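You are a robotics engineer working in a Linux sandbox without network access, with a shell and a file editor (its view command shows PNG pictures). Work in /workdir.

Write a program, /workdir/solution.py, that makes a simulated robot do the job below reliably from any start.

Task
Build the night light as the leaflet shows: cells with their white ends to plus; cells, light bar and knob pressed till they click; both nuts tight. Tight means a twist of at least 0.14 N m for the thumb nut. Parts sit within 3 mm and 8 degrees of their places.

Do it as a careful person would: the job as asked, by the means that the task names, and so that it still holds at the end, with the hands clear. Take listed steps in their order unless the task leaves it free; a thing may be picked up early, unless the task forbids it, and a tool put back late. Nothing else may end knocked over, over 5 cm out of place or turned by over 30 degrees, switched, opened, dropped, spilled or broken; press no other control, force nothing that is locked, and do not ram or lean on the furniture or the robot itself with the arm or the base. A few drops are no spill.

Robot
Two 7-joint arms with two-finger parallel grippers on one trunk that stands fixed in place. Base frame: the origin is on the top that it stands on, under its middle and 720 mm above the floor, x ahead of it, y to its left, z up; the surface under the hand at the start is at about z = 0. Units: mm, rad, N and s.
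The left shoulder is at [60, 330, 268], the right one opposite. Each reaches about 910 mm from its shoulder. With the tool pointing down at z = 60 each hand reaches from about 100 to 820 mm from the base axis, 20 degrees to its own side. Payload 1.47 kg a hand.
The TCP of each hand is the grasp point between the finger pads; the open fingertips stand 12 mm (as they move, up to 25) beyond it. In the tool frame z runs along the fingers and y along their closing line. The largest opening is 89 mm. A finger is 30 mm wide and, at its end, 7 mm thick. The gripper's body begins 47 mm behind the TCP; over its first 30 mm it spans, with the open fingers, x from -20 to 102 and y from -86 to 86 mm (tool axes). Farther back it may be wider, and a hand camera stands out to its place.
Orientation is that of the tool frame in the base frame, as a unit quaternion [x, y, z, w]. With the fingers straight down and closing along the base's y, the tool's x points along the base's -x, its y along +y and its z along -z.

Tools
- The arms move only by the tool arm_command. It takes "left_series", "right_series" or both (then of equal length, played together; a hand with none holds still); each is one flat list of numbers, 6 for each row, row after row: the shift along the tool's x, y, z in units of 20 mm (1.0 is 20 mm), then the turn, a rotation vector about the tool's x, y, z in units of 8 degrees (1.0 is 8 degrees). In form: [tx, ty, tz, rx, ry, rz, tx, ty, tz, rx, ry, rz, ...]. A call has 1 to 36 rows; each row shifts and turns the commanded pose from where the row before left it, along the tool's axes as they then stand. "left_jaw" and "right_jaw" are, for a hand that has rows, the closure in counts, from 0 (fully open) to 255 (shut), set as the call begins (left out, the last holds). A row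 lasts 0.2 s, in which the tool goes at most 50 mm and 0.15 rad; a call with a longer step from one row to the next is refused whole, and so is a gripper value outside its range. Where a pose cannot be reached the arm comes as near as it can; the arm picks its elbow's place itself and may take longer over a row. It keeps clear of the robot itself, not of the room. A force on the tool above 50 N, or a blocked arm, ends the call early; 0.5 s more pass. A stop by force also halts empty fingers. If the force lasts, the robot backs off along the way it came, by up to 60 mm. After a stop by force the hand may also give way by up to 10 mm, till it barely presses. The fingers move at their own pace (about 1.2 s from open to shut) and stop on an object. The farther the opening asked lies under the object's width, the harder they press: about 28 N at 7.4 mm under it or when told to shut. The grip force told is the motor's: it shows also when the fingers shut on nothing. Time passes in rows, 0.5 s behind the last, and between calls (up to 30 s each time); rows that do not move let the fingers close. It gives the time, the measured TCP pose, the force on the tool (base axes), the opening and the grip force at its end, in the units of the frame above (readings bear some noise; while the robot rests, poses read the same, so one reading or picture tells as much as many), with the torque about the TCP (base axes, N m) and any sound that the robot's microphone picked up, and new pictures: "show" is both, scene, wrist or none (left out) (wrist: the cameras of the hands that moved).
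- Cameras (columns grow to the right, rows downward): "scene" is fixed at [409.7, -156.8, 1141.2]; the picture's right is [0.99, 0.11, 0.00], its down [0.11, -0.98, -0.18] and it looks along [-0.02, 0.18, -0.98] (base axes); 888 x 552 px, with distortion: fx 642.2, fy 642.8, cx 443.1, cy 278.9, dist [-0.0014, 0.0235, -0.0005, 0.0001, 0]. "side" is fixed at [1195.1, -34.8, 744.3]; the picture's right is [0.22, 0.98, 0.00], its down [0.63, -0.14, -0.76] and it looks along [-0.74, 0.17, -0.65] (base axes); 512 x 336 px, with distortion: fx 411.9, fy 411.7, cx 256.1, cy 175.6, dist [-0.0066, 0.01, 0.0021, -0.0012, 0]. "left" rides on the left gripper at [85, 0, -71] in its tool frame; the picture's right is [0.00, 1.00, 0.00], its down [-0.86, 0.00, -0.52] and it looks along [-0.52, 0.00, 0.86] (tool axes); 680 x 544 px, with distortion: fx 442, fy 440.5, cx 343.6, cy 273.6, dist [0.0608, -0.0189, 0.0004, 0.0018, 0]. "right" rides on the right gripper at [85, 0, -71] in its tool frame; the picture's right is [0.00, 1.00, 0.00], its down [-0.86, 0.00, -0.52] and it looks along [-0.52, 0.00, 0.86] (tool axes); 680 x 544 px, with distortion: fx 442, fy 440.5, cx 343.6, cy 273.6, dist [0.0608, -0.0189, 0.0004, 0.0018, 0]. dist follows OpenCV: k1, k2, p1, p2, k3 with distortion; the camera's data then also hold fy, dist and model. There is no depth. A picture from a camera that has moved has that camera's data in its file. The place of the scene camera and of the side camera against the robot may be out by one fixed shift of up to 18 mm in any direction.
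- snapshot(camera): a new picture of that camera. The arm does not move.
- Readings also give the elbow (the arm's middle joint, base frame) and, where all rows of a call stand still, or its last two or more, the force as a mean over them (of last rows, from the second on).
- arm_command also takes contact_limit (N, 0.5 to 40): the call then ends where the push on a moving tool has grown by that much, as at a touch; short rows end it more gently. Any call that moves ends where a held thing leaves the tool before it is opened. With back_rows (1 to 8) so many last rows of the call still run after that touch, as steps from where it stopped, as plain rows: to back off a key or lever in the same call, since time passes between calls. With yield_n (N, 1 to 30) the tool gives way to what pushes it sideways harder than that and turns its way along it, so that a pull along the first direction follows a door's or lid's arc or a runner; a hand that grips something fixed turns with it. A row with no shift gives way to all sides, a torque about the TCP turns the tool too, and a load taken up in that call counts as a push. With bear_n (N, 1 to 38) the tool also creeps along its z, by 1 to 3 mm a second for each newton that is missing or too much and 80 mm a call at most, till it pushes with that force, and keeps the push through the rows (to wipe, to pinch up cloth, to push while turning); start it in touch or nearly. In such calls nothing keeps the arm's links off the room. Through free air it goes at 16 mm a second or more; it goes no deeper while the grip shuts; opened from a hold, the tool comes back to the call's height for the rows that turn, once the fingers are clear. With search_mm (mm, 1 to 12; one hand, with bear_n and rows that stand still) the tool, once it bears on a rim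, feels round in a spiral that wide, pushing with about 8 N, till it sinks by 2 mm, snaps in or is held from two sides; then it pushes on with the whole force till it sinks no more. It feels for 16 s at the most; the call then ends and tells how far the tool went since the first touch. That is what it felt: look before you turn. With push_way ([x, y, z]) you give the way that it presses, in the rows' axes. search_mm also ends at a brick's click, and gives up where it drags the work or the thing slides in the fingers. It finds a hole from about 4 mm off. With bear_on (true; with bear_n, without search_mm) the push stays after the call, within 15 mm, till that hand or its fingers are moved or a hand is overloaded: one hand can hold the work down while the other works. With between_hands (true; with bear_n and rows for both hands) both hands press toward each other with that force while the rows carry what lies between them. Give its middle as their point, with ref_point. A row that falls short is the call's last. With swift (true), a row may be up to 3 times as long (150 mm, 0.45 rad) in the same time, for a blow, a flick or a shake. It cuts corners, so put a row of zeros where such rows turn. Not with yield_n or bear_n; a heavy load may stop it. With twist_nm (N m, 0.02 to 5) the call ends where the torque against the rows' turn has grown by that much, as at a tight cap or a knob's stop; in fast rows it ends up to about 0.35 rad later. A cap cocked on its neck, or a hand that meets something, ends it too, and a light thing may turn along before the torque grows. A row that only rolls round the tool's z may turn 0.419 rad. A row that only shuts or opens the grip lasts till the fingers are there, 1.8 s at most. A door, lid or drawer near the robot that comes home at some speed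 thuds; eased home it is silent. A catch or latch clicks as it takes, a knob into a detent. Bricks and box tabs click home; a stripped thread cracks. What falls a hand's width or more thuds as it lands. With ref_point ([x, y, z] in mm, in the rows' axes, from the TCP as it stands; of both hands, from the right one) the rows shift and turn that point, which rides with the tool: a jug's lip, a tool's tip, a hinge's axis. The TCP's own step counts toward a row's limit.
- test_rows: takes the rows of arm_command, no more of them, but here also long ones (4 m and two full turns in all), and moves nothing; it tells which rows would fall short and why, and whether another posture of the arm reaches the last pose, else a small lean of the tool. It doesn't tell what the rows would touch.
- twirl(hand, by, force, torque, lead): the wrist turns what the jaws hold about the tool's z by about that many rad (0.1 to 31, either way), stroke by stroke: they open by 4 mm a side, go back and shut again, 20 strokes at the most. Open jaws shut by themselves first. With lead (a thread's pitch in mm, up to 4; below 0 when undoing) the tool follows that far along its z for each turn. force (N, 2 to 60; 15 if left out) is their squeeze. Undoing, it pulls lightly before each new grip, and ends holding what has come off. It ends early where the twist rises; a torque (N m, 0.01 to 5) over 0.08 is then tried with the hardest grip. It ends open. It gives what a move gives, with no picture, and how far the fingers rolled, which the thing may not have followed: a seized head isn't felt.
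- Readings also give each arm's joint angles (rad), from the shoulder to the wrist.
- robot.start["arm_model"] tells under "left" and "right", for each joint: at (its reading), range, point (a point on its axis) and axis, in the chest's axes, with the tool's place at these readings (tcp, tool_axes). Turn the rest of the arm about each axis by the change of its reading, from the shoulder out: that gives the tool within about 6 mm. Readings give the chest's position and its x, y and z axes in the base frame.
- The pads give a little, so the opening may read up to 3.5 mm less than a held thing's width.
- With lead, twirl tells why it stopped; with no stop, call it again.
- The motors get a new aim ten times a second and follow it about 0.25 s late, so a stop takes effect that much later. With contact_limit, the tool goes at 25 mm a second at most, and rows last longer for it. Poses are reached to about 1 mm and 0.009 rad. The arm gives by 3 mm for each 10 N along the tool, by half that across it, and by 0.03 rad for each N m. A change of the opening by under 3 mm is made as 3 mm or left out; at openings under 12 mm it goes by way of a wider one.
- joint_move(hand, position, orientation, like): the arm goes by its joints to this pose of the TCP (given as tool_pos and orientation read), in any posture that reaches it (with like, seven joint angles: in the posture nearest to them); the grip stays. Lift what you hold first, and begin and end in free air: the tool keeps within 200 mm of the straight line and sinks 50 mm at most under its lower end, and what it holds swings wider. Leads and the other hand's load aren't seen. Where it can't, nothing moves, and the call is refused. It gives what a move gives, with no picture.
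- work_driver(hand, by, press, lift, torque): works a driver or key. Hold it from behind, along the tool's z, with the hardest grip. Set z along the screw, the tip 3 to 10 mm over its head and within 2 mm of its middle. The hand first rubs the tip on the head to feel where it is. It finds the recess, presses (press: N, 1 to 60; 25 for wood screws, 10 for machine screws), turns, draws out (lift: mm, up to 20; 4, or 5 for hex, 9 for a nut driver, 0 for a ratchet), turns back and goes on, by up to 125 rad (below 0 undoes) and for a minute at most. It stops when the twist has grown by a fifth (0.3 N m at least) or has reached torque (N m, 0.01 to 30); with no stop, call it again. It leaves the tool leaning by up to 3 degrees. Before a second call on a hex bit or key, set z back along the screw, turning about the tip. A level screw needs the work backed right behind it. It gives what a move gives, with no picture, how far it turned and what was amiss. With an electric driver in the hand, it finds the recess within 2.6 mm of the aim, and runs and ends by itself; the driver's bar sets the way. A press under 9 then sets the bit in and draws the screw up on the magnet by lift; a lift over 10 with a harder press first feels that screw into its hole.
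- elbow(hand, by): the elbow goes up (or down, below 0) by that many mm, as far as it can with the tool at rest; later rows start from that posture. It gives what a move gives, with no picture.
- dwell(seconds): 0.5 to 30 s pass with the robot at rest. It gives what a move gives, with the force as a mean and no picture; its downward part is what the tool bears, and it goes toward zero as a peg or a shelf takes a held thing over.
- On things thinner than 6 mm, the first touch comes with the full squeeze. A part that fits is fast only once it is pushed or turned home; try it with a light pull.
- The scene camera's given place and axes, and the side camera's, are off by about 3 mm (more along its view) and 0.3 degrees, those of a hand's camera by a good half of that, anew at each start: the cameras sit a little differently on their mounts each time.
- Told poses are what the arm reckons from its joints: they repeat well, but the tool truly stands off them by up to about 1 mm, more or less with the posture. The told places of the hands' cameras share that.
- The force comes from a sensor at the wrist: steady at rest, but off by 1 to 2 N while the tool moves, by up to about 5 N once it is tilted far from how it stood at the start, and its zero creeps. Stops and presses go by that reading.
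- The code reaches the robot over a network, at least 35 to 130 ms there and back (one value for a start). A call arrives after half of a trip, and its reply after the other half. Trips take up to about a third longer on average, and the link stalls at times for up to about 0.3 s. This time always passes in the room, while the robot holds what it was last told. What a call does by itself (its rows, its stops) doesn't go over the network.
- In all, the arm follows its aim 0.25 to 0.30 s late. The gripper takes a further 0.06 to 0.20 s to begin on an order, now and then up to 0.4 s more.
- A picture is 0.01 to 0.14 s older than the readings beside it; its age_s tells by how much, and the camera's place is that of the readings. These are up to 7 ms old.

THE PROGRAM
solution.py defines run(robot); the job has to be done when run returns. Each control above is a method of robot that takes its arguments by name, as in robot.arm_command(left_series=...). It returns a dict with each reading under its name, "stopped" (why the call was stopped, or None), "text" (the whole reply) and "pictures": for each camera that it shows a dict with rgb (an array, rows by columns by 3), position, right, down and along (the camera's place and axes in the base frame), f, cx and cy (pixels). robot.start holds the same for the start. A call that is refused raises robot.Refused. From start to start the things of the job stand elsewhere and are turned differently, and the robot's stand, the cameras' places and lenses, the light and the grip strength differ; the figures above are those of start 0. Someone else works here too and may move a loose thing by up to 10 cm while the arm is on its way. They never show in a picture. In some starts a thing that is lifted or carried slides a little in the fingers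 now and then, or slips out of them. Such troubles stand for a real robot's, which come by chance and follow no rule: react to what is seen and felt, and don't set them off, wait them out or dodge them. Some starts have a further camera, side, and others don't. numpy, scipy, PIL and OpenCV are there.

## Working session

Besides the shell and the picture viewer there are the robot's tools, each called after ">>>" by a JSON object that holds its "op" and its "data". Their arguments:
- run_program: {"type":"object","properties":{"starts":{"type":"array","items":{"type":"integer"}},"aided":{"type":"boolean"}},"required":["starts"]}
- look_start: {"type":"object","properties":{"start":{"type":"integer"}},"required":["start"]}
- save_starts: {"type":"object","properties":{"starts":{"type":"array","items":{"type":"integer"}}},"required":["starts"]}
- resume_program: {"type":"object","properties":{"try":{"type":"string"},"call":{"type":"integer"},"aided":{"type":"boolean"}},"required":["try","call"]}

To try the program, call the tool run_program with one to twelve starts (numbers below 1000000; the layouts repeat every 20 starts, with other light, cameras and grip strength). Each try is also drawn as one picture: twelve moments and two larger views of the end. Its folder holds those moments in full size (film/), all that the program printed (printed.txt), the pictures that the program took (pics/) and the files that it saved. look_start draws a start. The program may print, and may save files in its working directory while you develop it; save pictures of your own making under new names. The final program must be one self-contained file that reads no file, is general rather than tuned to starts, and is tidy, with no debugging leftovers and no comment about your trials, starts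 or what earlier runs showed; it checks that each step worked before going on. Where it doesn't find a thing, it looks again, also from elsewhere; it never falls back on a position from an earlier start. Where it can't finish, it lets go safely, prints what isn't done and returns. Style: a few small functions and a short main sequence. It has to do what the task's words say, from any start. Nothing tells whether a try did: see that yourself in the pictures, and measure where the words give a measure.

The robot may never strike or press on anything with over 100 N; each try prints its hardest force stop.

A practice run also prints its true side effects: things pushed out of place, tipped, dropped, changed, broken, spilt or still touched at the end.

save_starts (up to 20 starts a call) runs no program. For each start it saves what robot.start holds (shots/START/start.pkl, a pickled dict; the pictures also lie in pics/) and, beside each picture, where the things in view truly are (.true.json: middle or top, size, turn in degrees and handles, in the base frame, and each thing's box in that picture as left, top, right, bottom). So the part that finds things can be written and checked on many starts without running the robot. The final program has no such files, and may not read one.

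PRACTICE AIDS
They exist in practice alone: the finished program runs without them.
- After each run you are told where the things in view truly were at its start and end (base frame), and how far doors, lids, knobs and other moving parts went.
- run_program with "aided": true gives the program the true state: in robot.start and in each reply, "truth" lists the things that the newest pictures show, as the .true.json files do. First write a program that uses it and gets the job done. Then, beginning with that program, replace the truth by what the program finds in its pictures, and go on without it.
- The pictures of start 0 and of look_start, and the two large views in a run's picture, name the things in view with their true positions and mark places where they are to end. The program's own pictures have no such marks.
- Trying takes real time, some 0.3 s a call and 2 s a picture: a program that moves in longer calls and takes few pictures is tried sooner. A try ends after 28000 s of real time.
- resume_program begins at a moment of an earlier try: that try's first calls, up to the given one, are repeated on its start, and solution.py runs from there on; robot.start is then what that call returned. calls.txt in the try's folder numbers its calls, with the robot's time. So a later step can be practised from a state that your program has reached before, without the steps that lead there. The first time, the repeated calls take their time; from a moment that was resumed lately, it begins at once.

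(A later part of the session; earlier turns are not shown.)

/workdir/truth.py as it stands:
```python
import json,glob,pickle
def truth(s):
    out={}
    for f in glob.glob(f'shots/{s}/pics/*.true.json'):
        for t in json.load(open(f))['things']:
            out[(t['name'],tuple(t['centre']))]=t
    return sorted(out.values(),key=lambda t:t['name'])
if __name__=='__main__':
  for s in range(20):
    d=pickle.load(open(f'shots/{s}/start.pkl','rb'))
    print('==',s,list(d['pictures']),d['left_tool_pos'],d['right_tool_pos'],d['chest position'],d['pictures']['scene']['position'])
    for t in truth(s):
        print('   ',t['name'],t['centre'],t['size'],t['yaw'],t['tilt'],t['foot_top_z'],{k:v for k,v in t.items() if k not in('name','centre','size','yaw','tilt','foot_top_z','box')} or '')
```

View /workdir/v/m0.png

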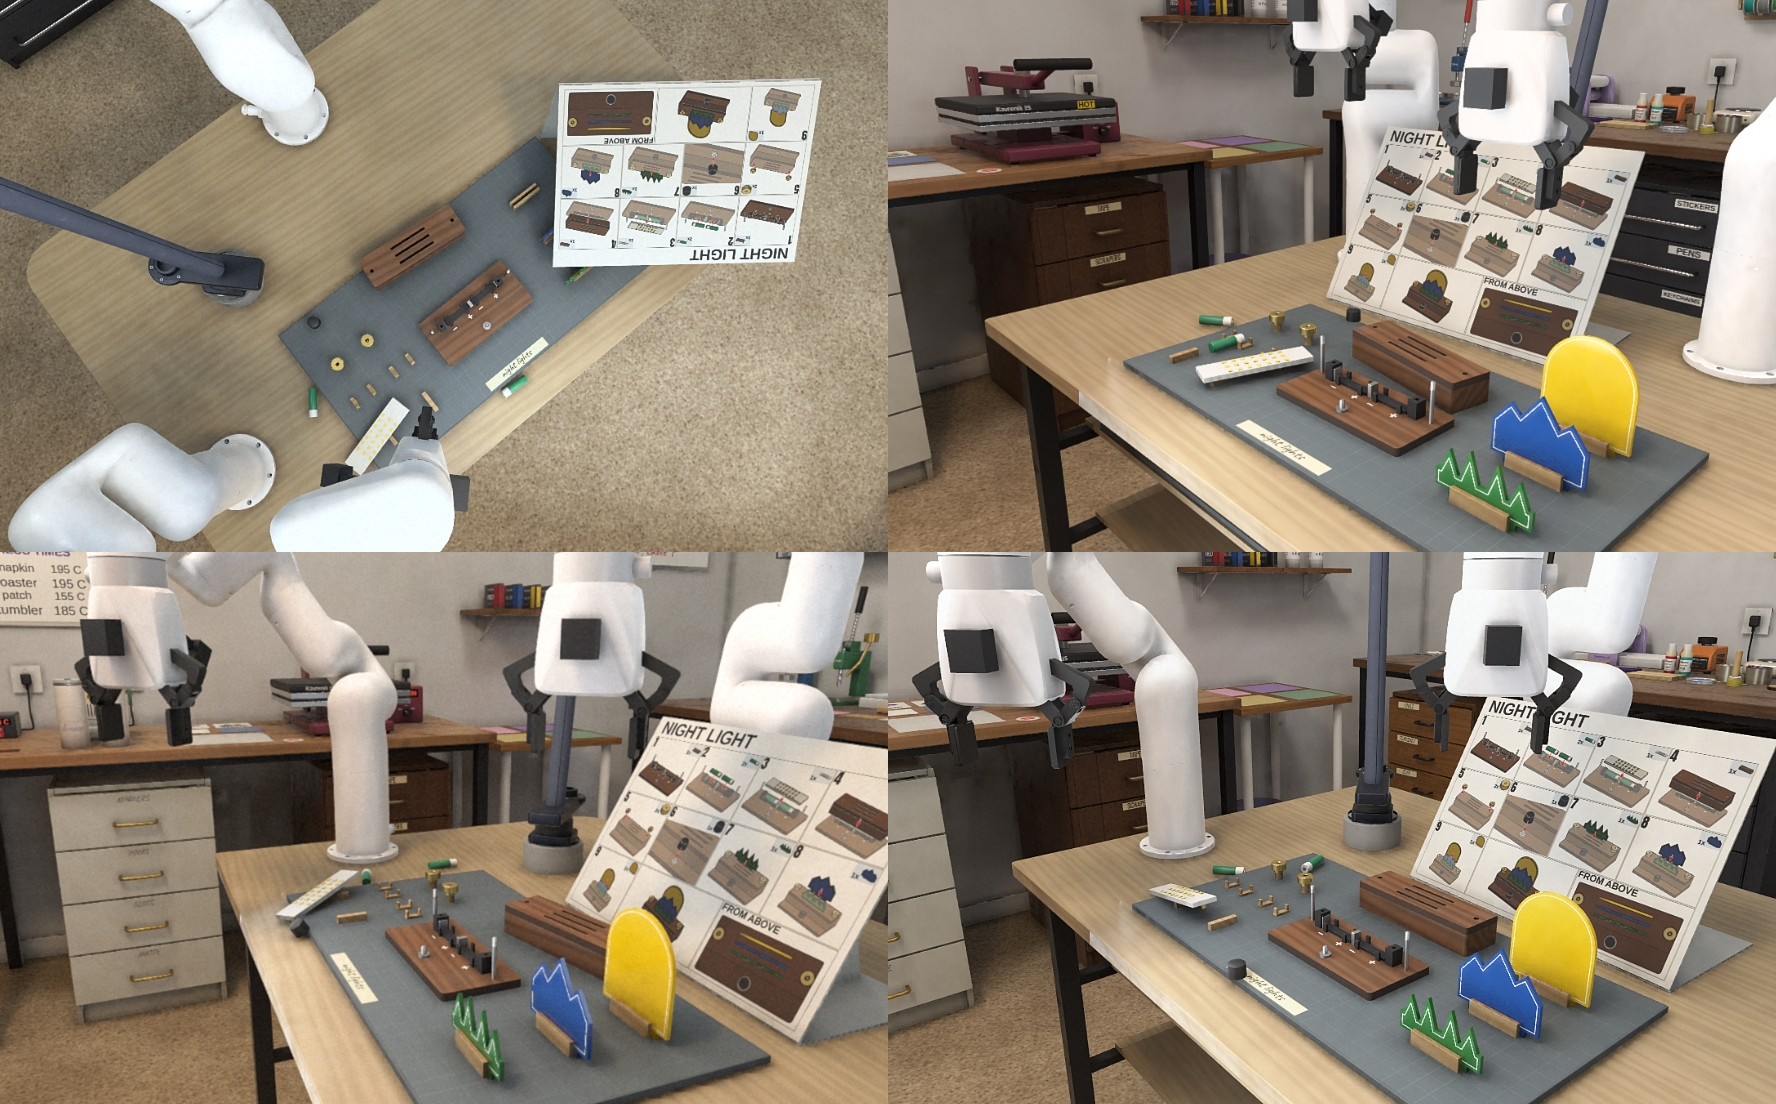

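View /workdir/v/leaf.png

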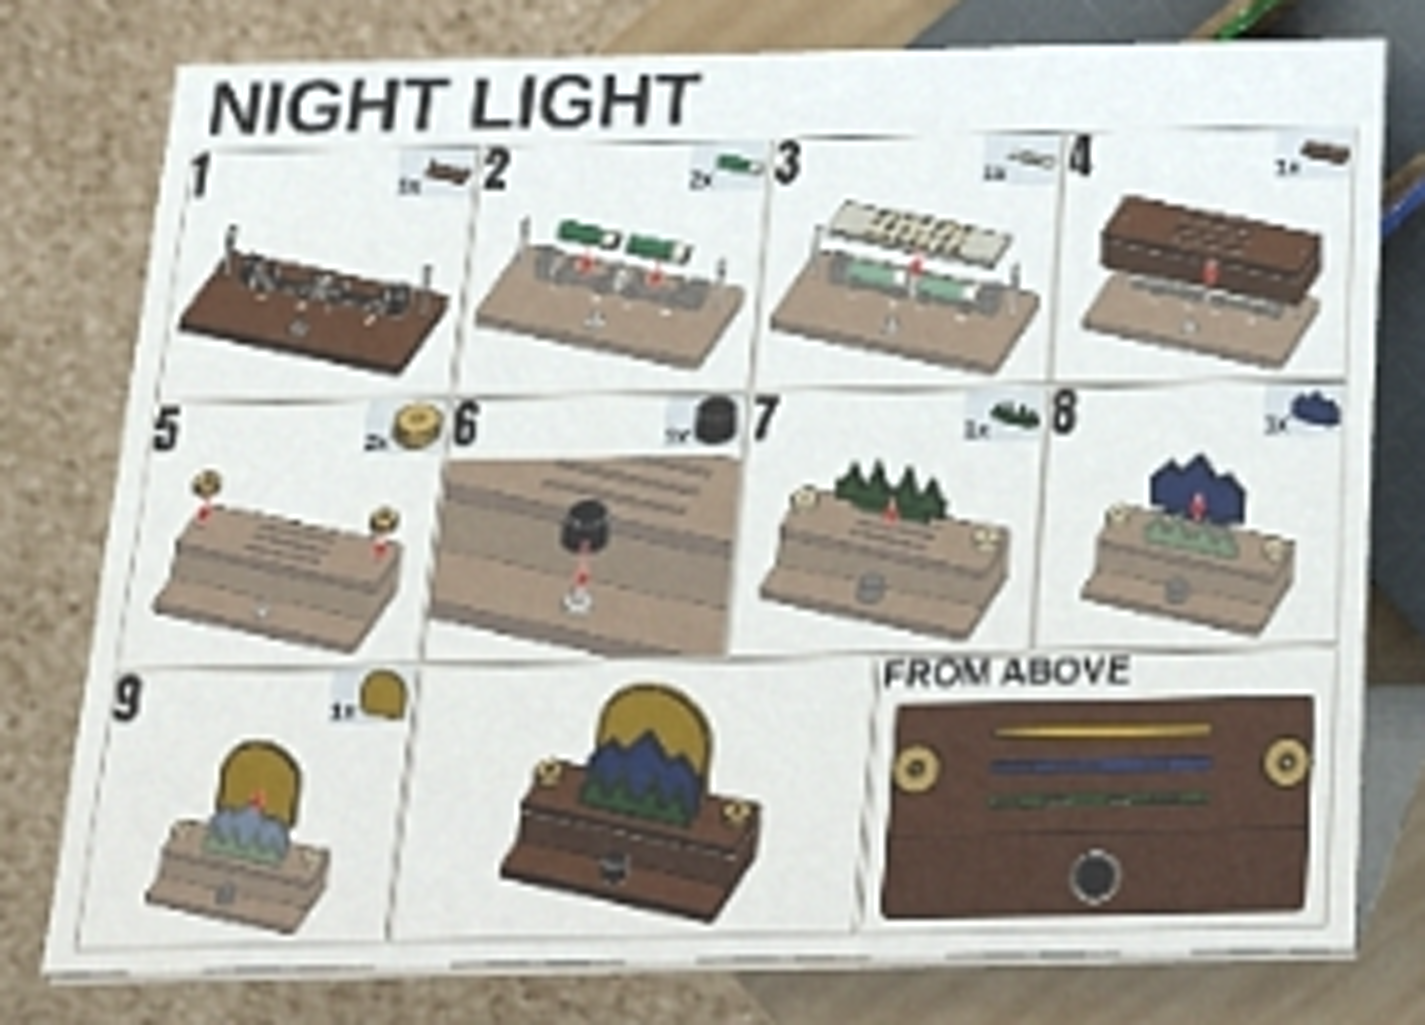

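View /workdir/v/m1.png

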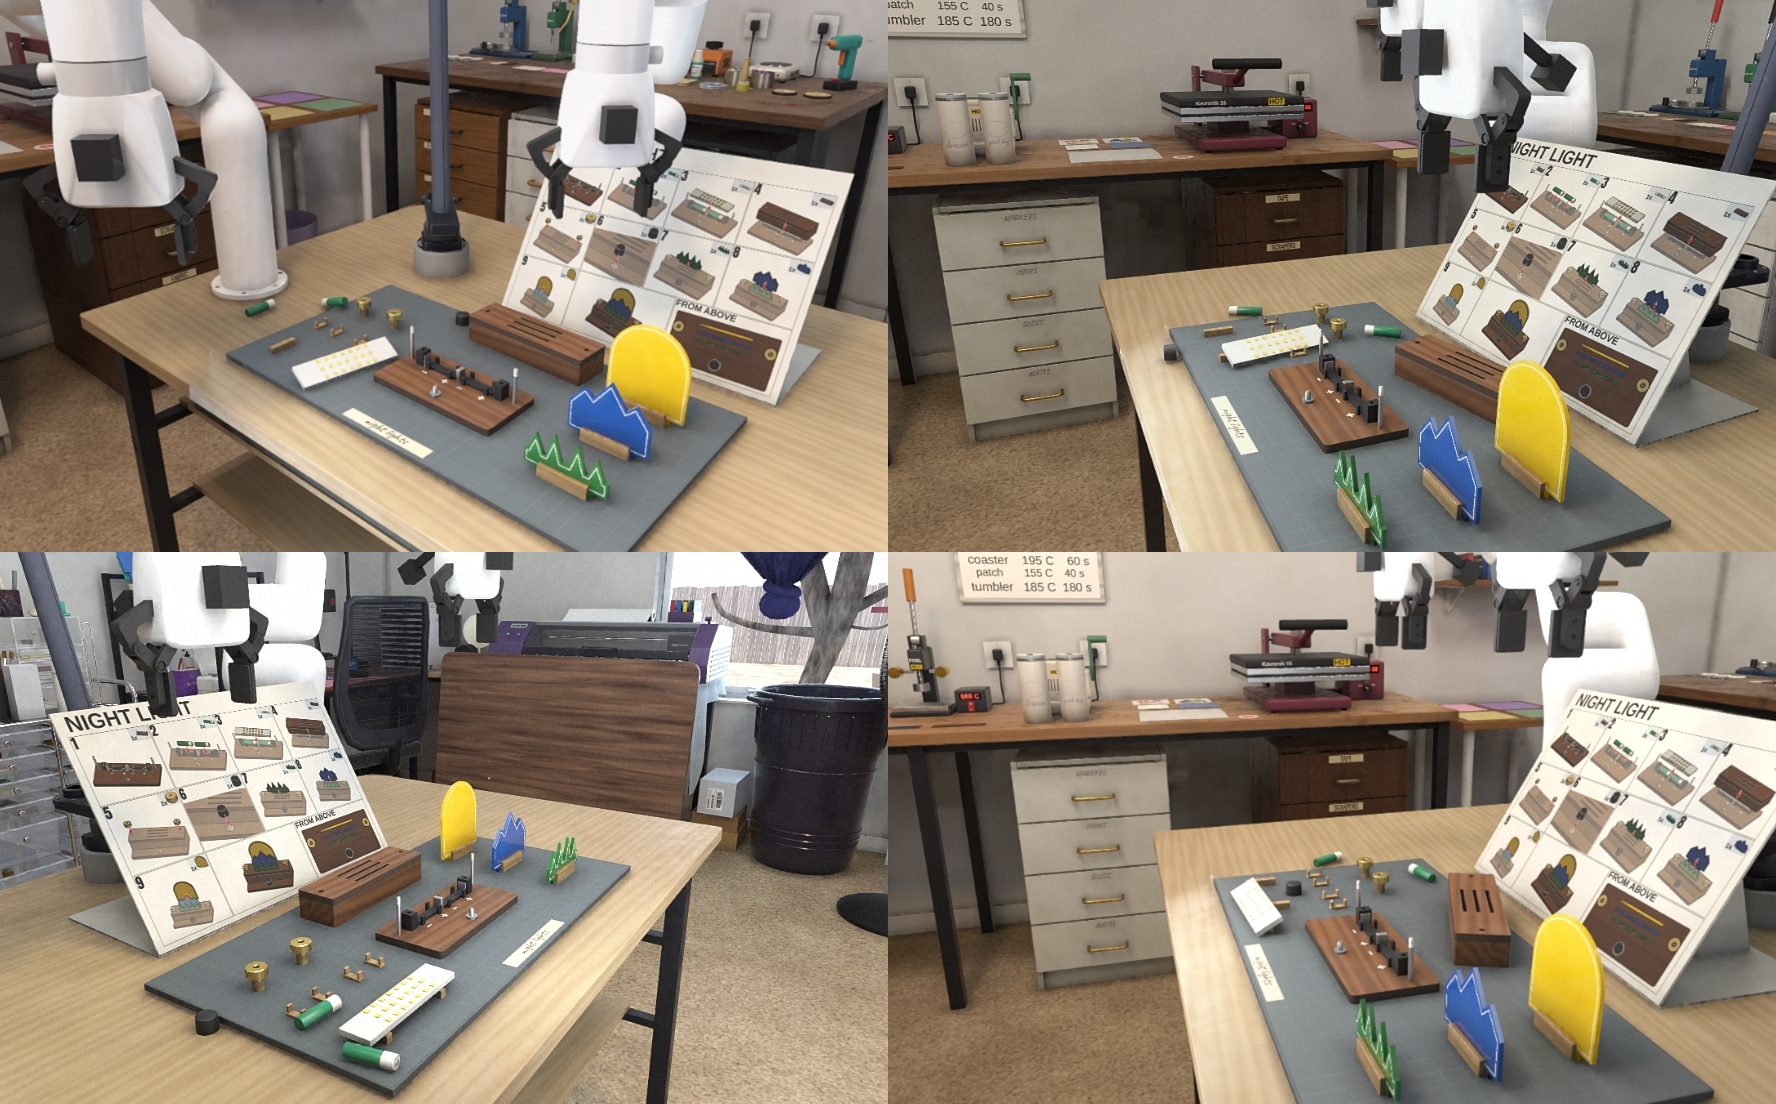

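View /workdir/v/m2.png

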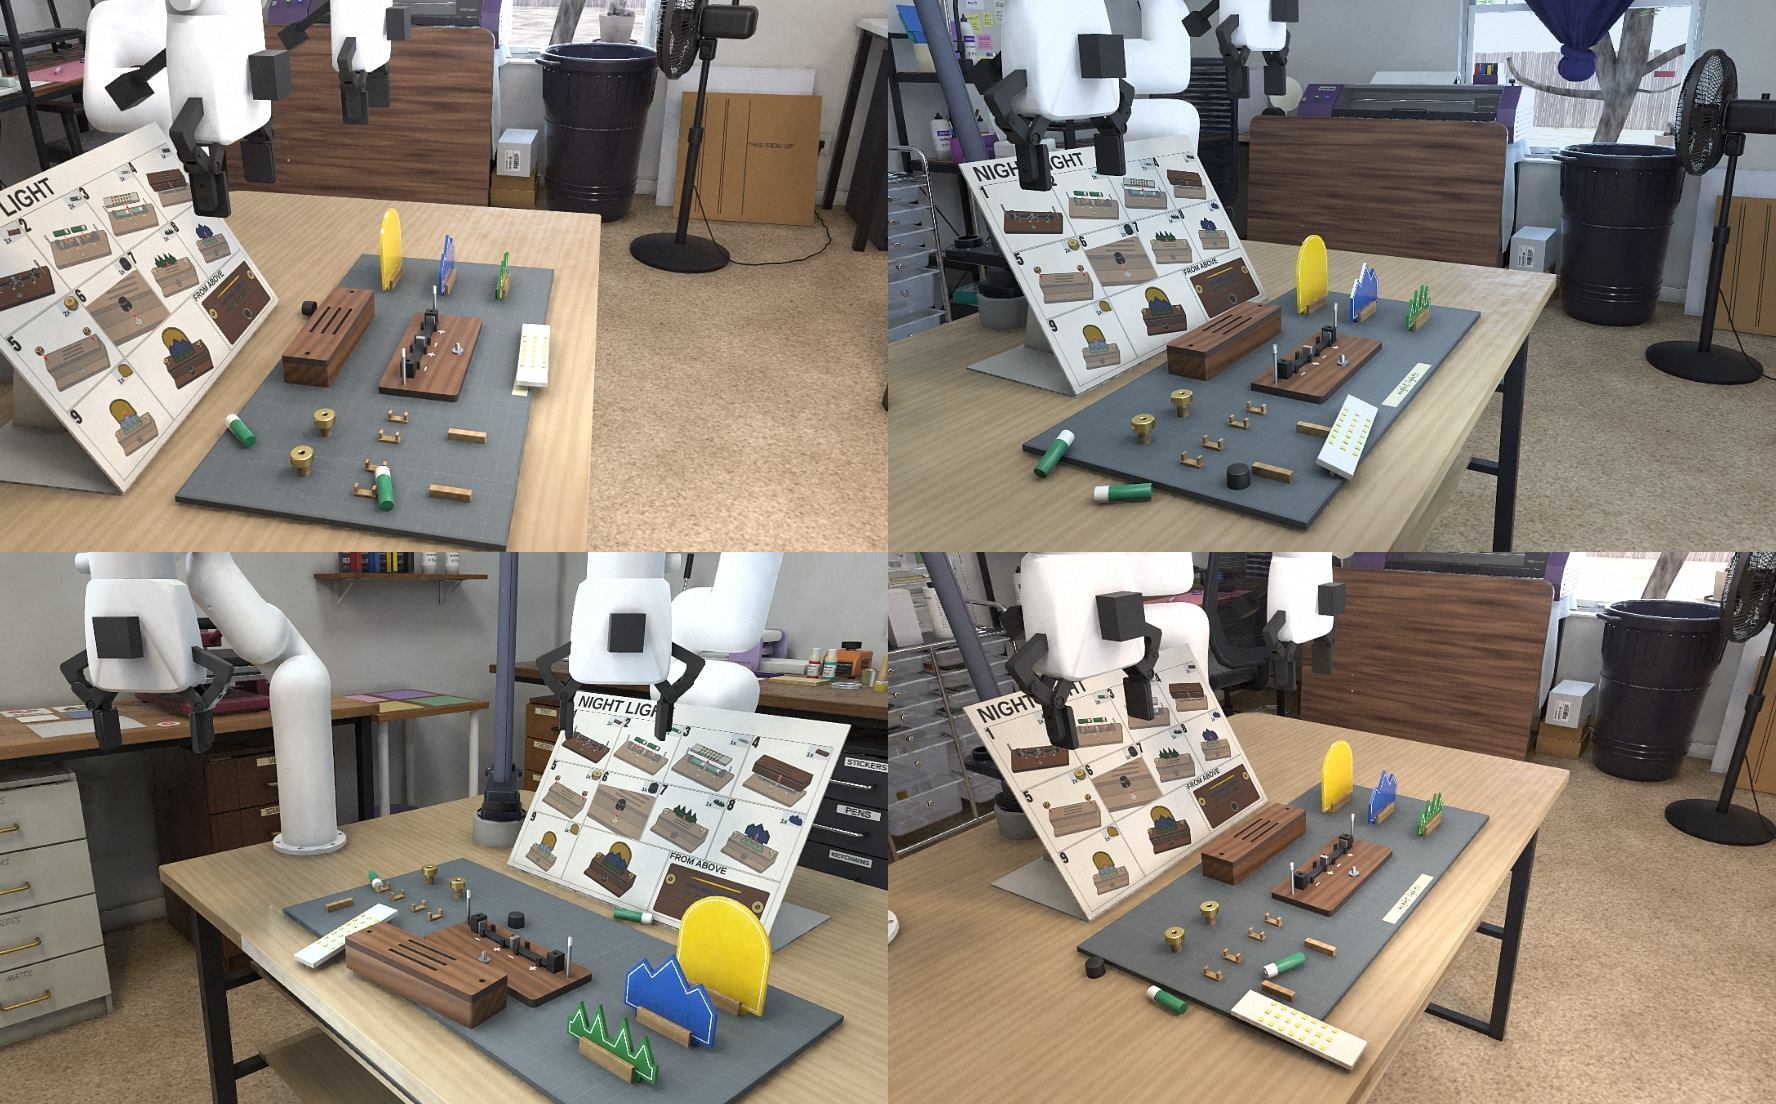

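View /workdir/v/m3.png

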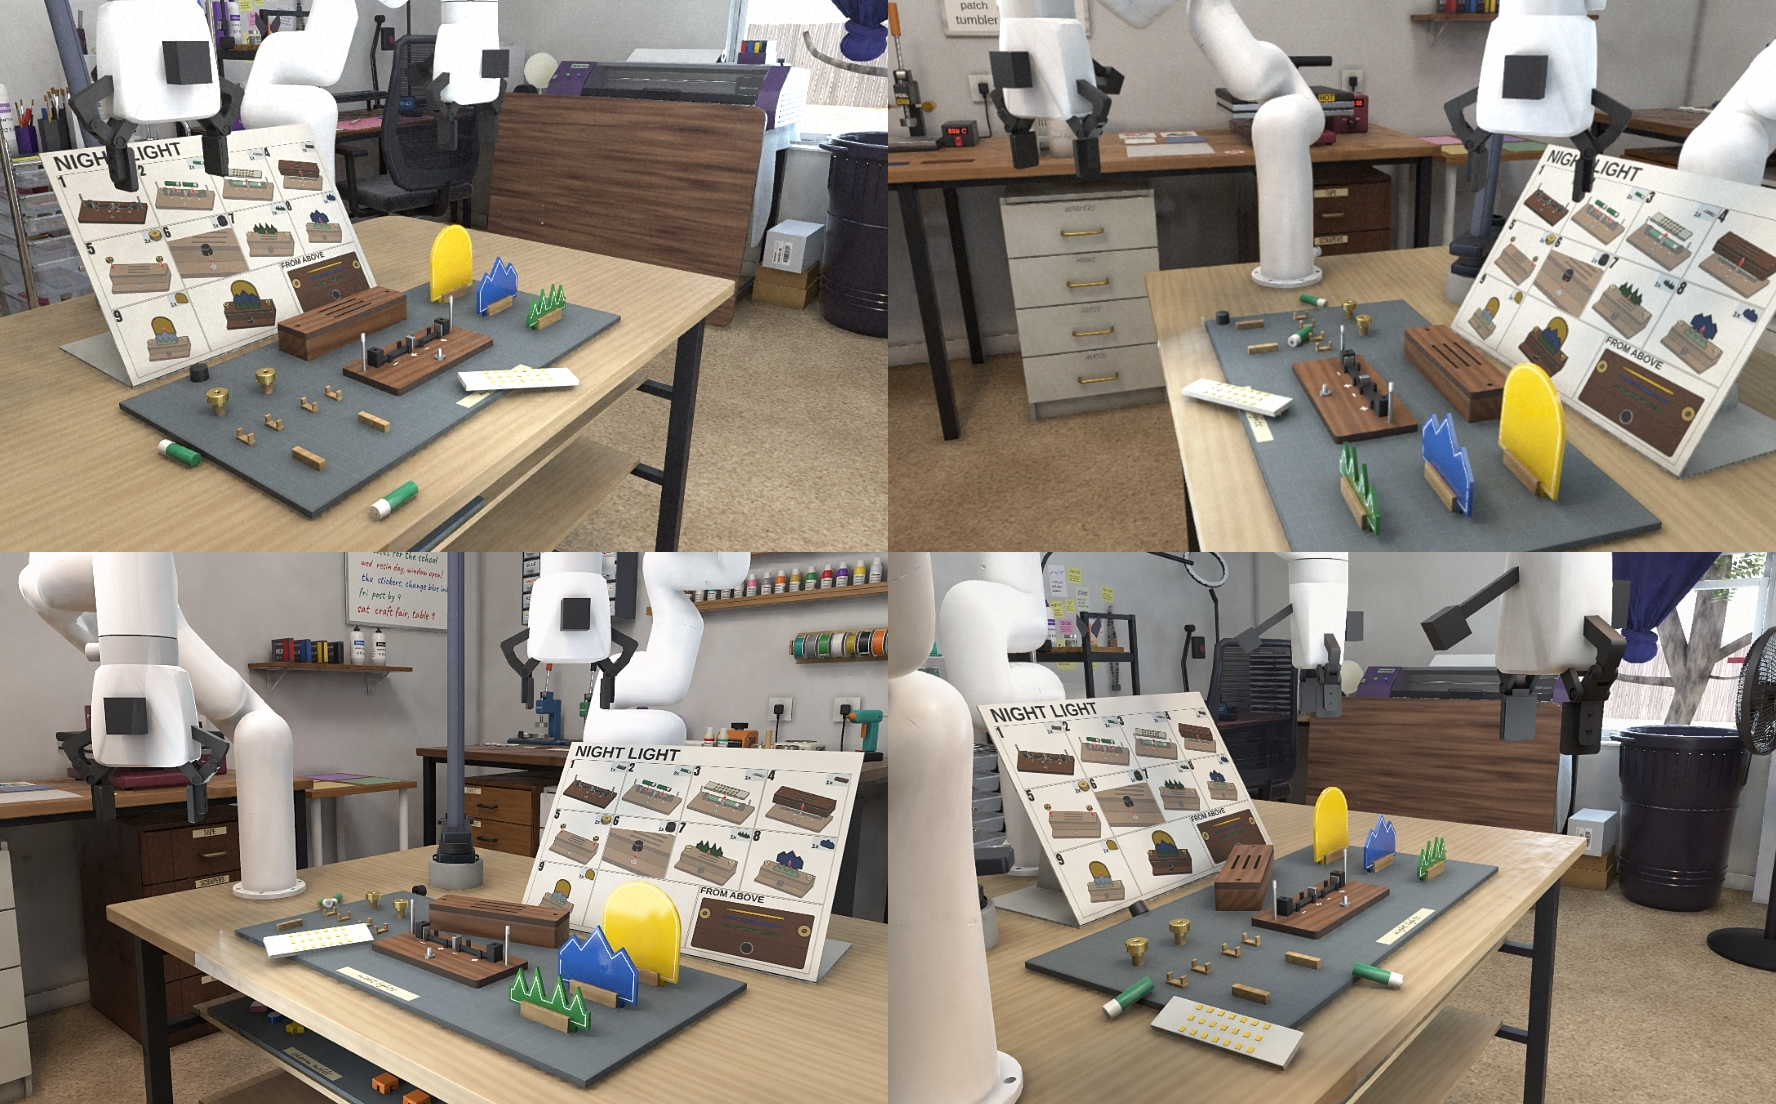

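View /workdir/v/m4.png

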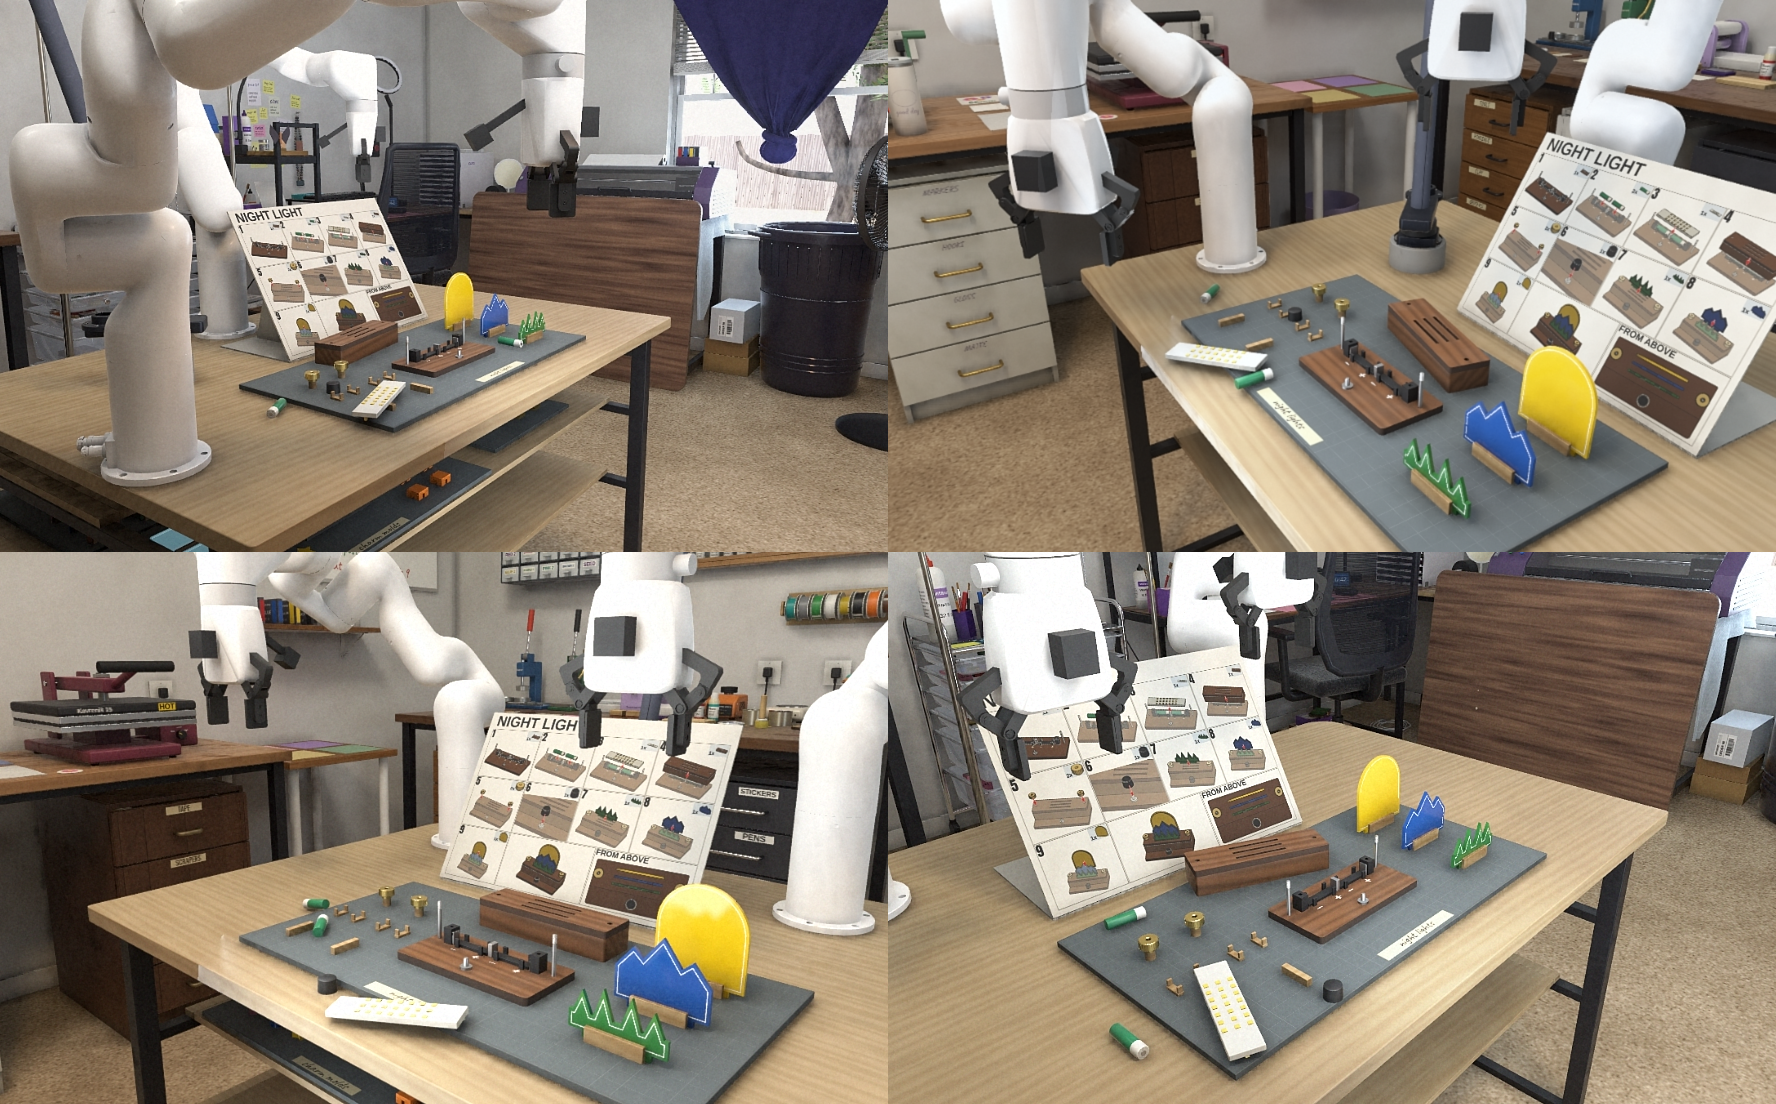

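>>> {"op": "save_starts", "data": {"starts": [20,21,22,23,24,25,26,27,28,29,30,31,32,33,34,35,36,37,38,39]}}

```text
shots/20: start.pkl, pics/000_scene.true.json, pics/000_right.true.json, pics/000_left.true.json, pics/000_side.true.json
shots/21: start.pkl, pics/000_scene.true.json, pics/000_right.true.json, pics/000_left.true.json, pics/000_side.true.json
shots/22: start.pkl, pics/000_scene.true.json, pics/000_right.true.json, pics/000_left.true.json, pics/000_side.true.json
shots/23: start.pkl, pics/000_scene.true.json, pics/000_right.true.json, pics/000_left.true.json, pics/000_side.true.json
shots/24: start.pkl, pics/000_scene.true.json, pics/000_right.true.json, pics/000_left.true.json, pics/000_side.true.json
shots/25: start.pkl, pics/000_scene.true.json, pics/000_right.true.json, pics/000_left.true.json, pics/000_side.true.json
shots/26: start.pkl, pics/000_scene.true.json, pics/000_right.true.json, pics/000_left.true.json, pics/000_side.true.json
shots/27: start.pkl, pics/000_scene.true.json, pics/000_right.true.json, pics/000_left.true.json, pics/000_side.true.json
shots/28: start.pkl, pics/000_scene.true.json, pics/000_right.true.json, pics/000_left.true.json, pics/000_side.true.json
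shots/29: start.pkl, pics/000_scene.true.json, pics/000_right.true.json, pics/000_left.true.json, pics/000_side.true.json
shots/30: start.pkl, pics/000_scene.true.json, pics/000_right.true.json, pics/000_left.true.json, pics/000_side.true.json
shots/31: start.pkl, pics/000_scene.true.json, pics/000_right.true.json, pics/000_left.true.json, pics/000_side.true.json
shots/32: start.pkl, pics/000_scene.true.json, pics/000_right.true.json, pics/000_left.true.json, pics/000_side.true.json
shots/33: start.pkl, pics/000_scene.true.json, pics/000_right.true.json, pics/000_left.true.json, pics/000_side.true.json
shots/34: start.pkl, pics/000_scene.true.json, pics/000_right.true.json, pics/000_left.true.json, pics/000_side.true.json
shots/35: start.pkl, pics/000_scene.true.json, pics/000_right.true.json, pics/000_left.true.json, pics/000_side.true.json
shots/36: start.pkl, pics/000_scene.true.json, pics/000_right.true.json, pics/000_left.true.json, pics/000_side.true.json
shots/37: start.pkl, pics/000_scene.true.json, pics/000_right.true.json, pics/000_left.true.json, pics/000_side.true.json
shots/38: start.pkl, pics/000_scene.true.json, pics/000_right.true.json, pics/000_left.true.json, pics/000_side.true.json
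shots/39: start.pkl, pics/000_scene.true.json, pics/000_right.true.json, pics/000_left.true.json, pics/000_side.true.json
```

```bash
cd /workdir; python3 - <<'E'
from truth import *
import numpy as np
for s in range(20):
    a=truth(s); b=truth(s+20)
    d=pickle.load(open(f'shots/{s+20}/start.pkl','rb'))
    A={(t['name'],tuple(t['centre']),t['yaw']) for t in a}; B={(t['name'],tuple(t['centre']),t['yaw']) for t in b}
    print(s+20,list(d['pictures']),d['left_tool_pos'],d['right_tool_pos'],d['pictures']['scene']['position'],'only old',A-B,'only new',B-A)
E
```

```text
20 ['scene', 'right', 'left', 'side'] [386.6, 63.7, 296.0] [384.5, -257.9, 305.5] [271.1 981.3 557.1] only old set() only new set()
21 ['scene', 'right', 'left', 'side'] [427.0, 178.1, 285.5] [369.6, -129.1, 333.6] [ 919.7 -606.8  422.4] only old set() only new set()
22 ['scene', 'right', 'left', 'side'] [448.2, 114.0, 279.9] [550.0, -330.6, 216.4] [1241.7  140.1  374. ] only old set() only new set()
23 ['scene', 'right', 'left', 'side'] [498.0, 107.0, 271.9] [433.8, -329.4, 271.7] [1247.    77.6  321. ] only old set() only new set()
24 ['scene', 'right', 'left', 'side'] [430.2, 170.0, 292.2] [549.2, -329.5, 292.2] [1270.3  -70.   360.9] only old set() only new set()
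25 ['scene', 'right', 'left', 'side'] [386.1, 66.2, 289.6] [561.6, -344.4, 248.5] [1053.4 -592.1  466.4] only old {('dimmer knob', (663.0, -213.0, 11.0), -98.0)} only new {('dimmer knob', (663.0, -213.0, 11.0), -99.0)}
26 ['scene', 'right', 'left', 'side'] [354.0, 166.2, 338.8] [431.1, -168.4, 298.0] [ 741.9 -661.5  434.7] only old set() only new set()
27 ['scene', 'right', 'left', 'side'] [384.1, 77.8, 339.9] [432.1, -329.3, 357.0] [ 787.2 -804.2  308.2] only old set() only new set()
28 ['scene', 'right', 'left', 'side'] [450.9, 221.8, 284.0] [446.4, -121.2, 281.3] [683.  901.5 340.2] only old {('sun panel', (408.0, 305.0, 68.0), 90.0), ('battery cell', (527.0, -157.0, 17.0), 111.0)} only new {('sun panel', (409.0, 305.0, 68.0), 90.0), ('battery cell', (527.0, -158.0, 17.0), 111.0)}
29 ['scene', 'right', 'left', 'side'] [447.8, 116.7, 270.6] [369.6, -278.2, 341.8] [1091.9  511.6  498.8] only old set() only new set()
30 ['scene', 'right', 'left', 'side'] [452.4, 97.7, 270.3] [433.5, -329.3, 270.1] [1233.3  -44.8  485.1] only old set() only new set()
31 ['scene', 'right', 'left', 'side'] [438.7, 147.7, 269.7] [363.8, -143.5, 319.8] [ 997.  -573.7  513.8] only old set() only new set()
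32 ['scene', 'right', 'left', 'side'] [451.8, 301.0, 273.6] [383.9, -79.7, 294.0] [1120.6  640.5  408.3] only old {('sun panel', (408.0, 305.0, 68.0), 90.0), ('battery cell', (473.0, -215.0, 7.0), -174.0)} only new {('sun panel', (409.0, 305.0, 68.0), 90.0), ('battery cell', (472.0, -215.0, 7.0), -174.0)}
33 ['scene', 'right', 'left', 'side'] [377.9, 102.4, 327.0] [550.0, -330.8, 216.0] [  317.2 -1247.1   503.3] only old set() only new set()
34 ['scene', 'right', 'left', 'side'] [384.1, 76.7, 329.7] [665.4, -330.5, 216.7] [1243.3  305.7  429.3] only old set() only new set()
35 ['scene', 'right', 'left', 'side'] [451.3, 102.4, 266.8] [549.8, -330.4, 267.4] [ 144.8 -816.1  392.9] only old set() only new set()
36 ['scene', 'right', 'left', 'side'] [444.6, 128.5, 280.4] [549.6, -330.4, 280.9] [ 125.4 -769.8  423.2] only old set() only new {('night light base', (474.0, 21.0, 39.0), 45.0), ('night light kit board', (453.0, 42.0, 14.0), 45.0)}
37 ['scene', 'right', 'left', 'side'] [437.0, 152.8, 275.4] [549.6, -330.7, 275.4] [1170.5  375.8  315.2] only old set() only new set()
38 ['scene', 'right', 'left', 'side'] [416.8, 200.6, 278.8] [549.9, -330.7, 280.0] [1128.6  601.4  395.2] only old set() only new set()
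39 ['scene', 'right', 'left', 'side'] [352.4, 171.4, 349.2] [415.3, -203.9, 270.6] [1083.6  647.5  376.2] only old set() only new set()
```

```bash
cd /workdir; python3 - <<'E'
import cv2,numpy as np
a=cv2.imread('shots/20/pics/000_scene.png'); b=cv2.imread('shots/20/pics/000_side.png'); c=cv2.imread('shots/0/pics/000_side.png')
b=cv2.resize(b,(841,552)); 
cv2.imwrite('v/a.png',np.hstack([a,b]))
from truth import *
for t in truth(20): print(t)
E
```

```text
{'name': 'battery cell', 'centre': [170.0, -201.0, 7.0], 'size': [49.0, 14.0, 14.0], 'yaw': -79.0, 'tilt': 0, 'foot_top_z': [0.0, 14.0]}
{'name': 'battery cell', 'centre': [520.0, -135.0, 7.0], 'size': [49.0, 14.0, 14.0], 'yaw': -138.0, 'tilt': 18, 'foot_top_z': [-2.0, 16.0], 'box': [102, 249, 158, 294]}
{'name': 'dimmer knob', 'centre': [154.0, -62.0, 18.0], 'size': [22.0, 21.0, 16.0], 'yaw': 86.0, 'tilt': 0, 'foot_top_z': [10.0, 26.0]}
{'name': 'forest panel', 'centre': [627.0, 89.0, 38.0], 'size': [100.0, 4.0, 56.0], 'yaw': 46.0, 'tilt': 1, 'foot_top_z': [10.0, 66.0], 'box': [331, 337, 361, 393]}
{'name': 'light bar', 'centre': [291.0, -244.0, 18.0], 'size': [140.0, 36.0, 14.0], 'yaw': -121.0, 'tilt': 10, 'foot_top_z': [-2.0, 37.0]}
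{'name': 'mountain panel', 'centre': [579.0, 161.0, 52.0], 'size': [100.0, 4.0, 83.0], 'yaw': 45.0, 'tilt': 0, 'foot_top_z': [10.0, 94.0], 'box': [407, 298, 481, 372]}
{'name': 'night light base', 'centre': [438.0, -14.0, 39.0], 'size': [190.0, 94.0, 58.0], 'yaw': 45.0, 'tilt': 0, 'foot_top_z': [10.0, 68.0], 'box': [113, 57, 368, 295]}
{'name': 'night light kit board', 'centre': [417.0, 7.0, 14.0], 'size': [600.0, 320.0, 27.0], 'yaw': 45.0, 'tilt': 0, 'foot_top_z': [0.0, 27.0], 'box': [-5, -6, 641, 427]}
{'name': 'slotted cover', 'centre': [314.0, 89.0, 29.0], 'size': [190.0, 58.0, 38.0], 'yaw': 39.0, 'tilt': 0, 'foot_top_z': [10.0, 48.0], 'box': [310, -3, 503, 165]}
{'name': 'sun panel', 'centre': [641.0, 285.0, 8.0], 'size': [100.0, 4.0, 116.0], 'yaw': 71.0, 'tilt': 90, 'foot_top_z': [0.0, 16.0], 'box': [500, 321, 614, 384]}
{'name': 'thumb nut', 'centre': [209.0, -131.0, 29.0], 'size': [22.0, 21.0, 14.0], 'yaw': 45.0, 'tilt': 0, 'foot_top_z': [22.0, 36.0]}
{'name': 'thumb nut', 'centre': [255.0, -85.0, 29.0], 'size': [22.0, 21.0, 14.0], 'yaw': 45.0, 'tilt': 0, 'foot_top_z': [22.0, 36.0]}
```

View /workdir/v/a.png

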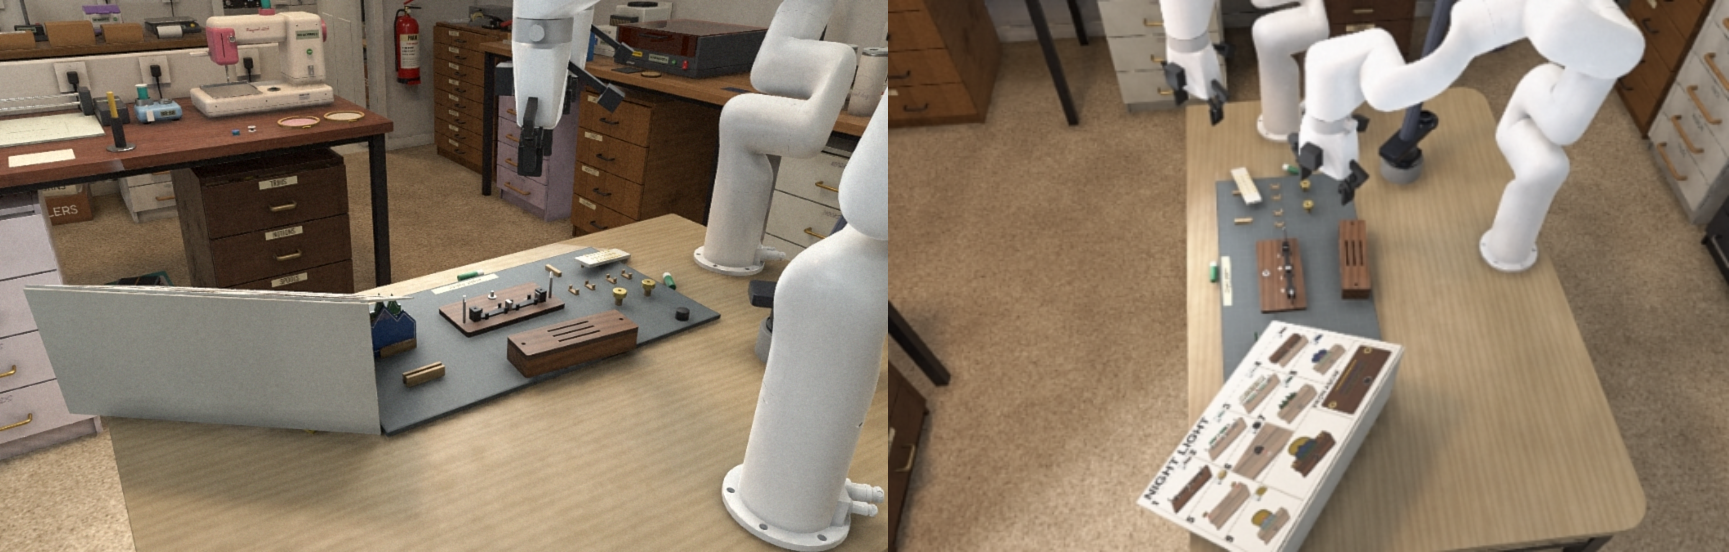

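```bash
cd /workdir; mkdir -p dev; cat > dev/xlib.py <<'E'
import numpy as np, cv2, pickle, time
from scipy.spatial.transform import Rotation as Rot, Slerp
def down(phi, tilt=0.0):
    x=np.array([np.cos(phi),np.sin(phi),0]); z=np.array([0,0,-1.0])
    return np.column_stack([x,np.cross(z,x),z])@Rot.from_rotvec([0,tilt,0]).as_matrix()
class Arm:
    def __init__(s,robot,side):
        s.robot=robot; s.side=side; s.take(robot.start); s.p=s.mp.copy(); s.R=s.mR.copy()
        s.sh=np.array([60,330 if side=='left' else -330,268.])
    def take(s,r):
        s.r=r; s.mp=np.array(r[s.side+'_tool_pos']); s.mR=Rot.from_quat(r[s.side+'_orientation']).as_matrix()
        s.q=np.array(r[s.side+'_joint angles']); s.gap=r[s.side+'_finger_gap']; s.F=np.array(r[s.side+'_ft_force'])
    def rows(s,p,R,step=45,spin=None,ang=0.14):
        p=np.array(p,float)
        rv=Rot.from_matrix(R@s.R.T).as_rotvec()
        # split: spin about vertical then rest
        def az(M): 
            y=M[:,1]; return np.arctan2(y[1],y[0])
        d=(az(R)-az(s.R)+np.pi)%(2*np.pi)-np.pi
        sg=1 if s.side=='left' else -1
        da=np.arctan2(*(p-s.sh)[1::-1])-np.arctan2(*(s.p-s.sh)[1::-1])
        q7=s.q[6]+sg*(d-da)
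        if abs(q7)>3.05: d-=sg*np.sign(q7)*2*np.pi
        rest=Rot.from_matrix((Rot.from_rotvec([0,0,d]).as_matrix()@s.R).T@R).as_rotvec()
        n=int(max(1,np.ceil(np.linalg.norm(p-s.p)/step),np.ceil(np.hypot(d,np.linalg.norm(rest))/ang*1.05)))
        out=[]; p0,R0=s.p,s.R; pp,RR=p0,R0
        for i in range(1,n+1):
            t=i/n; pn=p0+(p-p0)*t; Rn=Rot.from_rotvec([0,0,d*t]).as_matrix()@R0@Rot.from_rotvec(rest*t).as_matrix()
            out.append(list(RR.T@(pn-pp)/20)+list(Rot.from_matrix(RR.T@Rn).as_rotvec()/np.radians(8))); pp,RR=pn,Rn
        return out
    def send(s,rows,jaw=None,**k):
        a={s.side+'_series':[float(x) for r in rows for x in r]}
        if jaw is not None: a[s.side+'_jaw']=int(jaw)
        r=s.robot.arm_command(**a,**k); s.take(r); return r
    def go(s,p,R=None,jaw=None,step=45,show=None,hold=0,**k):
        R=s.R if R is None else R
        rows=s.rows(p,R,step)+[[0]*6]*hold
        while rows:
            kk=dict(k)
            if show and len(rows)<=36: kk['show']=show
            r=s.send(rows[:36],jaw,**kk); rows=rows[36:]
            if r['stopped']: break
        e=s.mp-p
        print(s.side,'go',np.round(p,1),'err',np.round(e,2),np.round(np.degrees(Rot.from_matrix(s.mR@R.T).as_rotvec()),2),'q',s.q,'gap',s.gap,'F',s.F,'t',r['clock'],r['stopped'] or '')
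        s.p=s.mp.copy(); s.R=s.mR.copy()
        return r
    def view(s,P,phi,d=200,tilt=0,**k):
        R=down(phi,tilt); cam=np.array([85,0,-71.]); al=np.array([-0.5165,0,0.8563])
        al=al*np.cos(.15)+np.array([.8563,0,.5165])*np.sin(.15)
        return s.go(np.array(P)-R@(cam+d*al),R,show='wrist',hold=2,**k)
E
cat > dev/x1.py <<'E'
def run(robot):
    t0=time.time()
    R=Arm(robot,'right'); L=Arm(robot,'left')
    print([a for a in dir(robot) if not a.startswith('_')])
    r=L.go([450,450,340]); print(r['text']); print(list(r))
    B=np.array([520,100,25.])
    R.go([480,0,300])
    for phi in (2.6,np.pi/2,0.8,0,-np.pi/2):
        R.view(B,phi,d=260)
    print(R.r['text']); print(R.r.get('truth'))
    for phi in (0,np.pi/2):
      for dy in (-55,0,55):
        R.view(B+[-10,dy,0],phi,d=170)
    R.go(R.p+[0,0,100])
    R.view([385,100,48],np.pi/2,d=220)
    R.view([440,-110,30],np.pi/2,d=170)
    R.view([440,-110,30],0,d=170)
    R.view([590,-105,20],np.pi/2,d=190)
    R.view([590,-105,20],0,d=190)
    R.view([590,-105,20],0,d=190,tilt=0.2)
    R.view([440,-211,10],0,d=140)
    R.view([612,-181,17],0,d=140)
    R.go([500,-300,300])
    for P in ([580,305,38],[495,305,52]):
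        L.view(P,0,d=260)
    L.view([495,305,52],-np.pi/2,d=300)
    print(time.time()-t0)
E
cat dev/xlib.py dev/x1.py > solution.py
```

```text
(no output)
```

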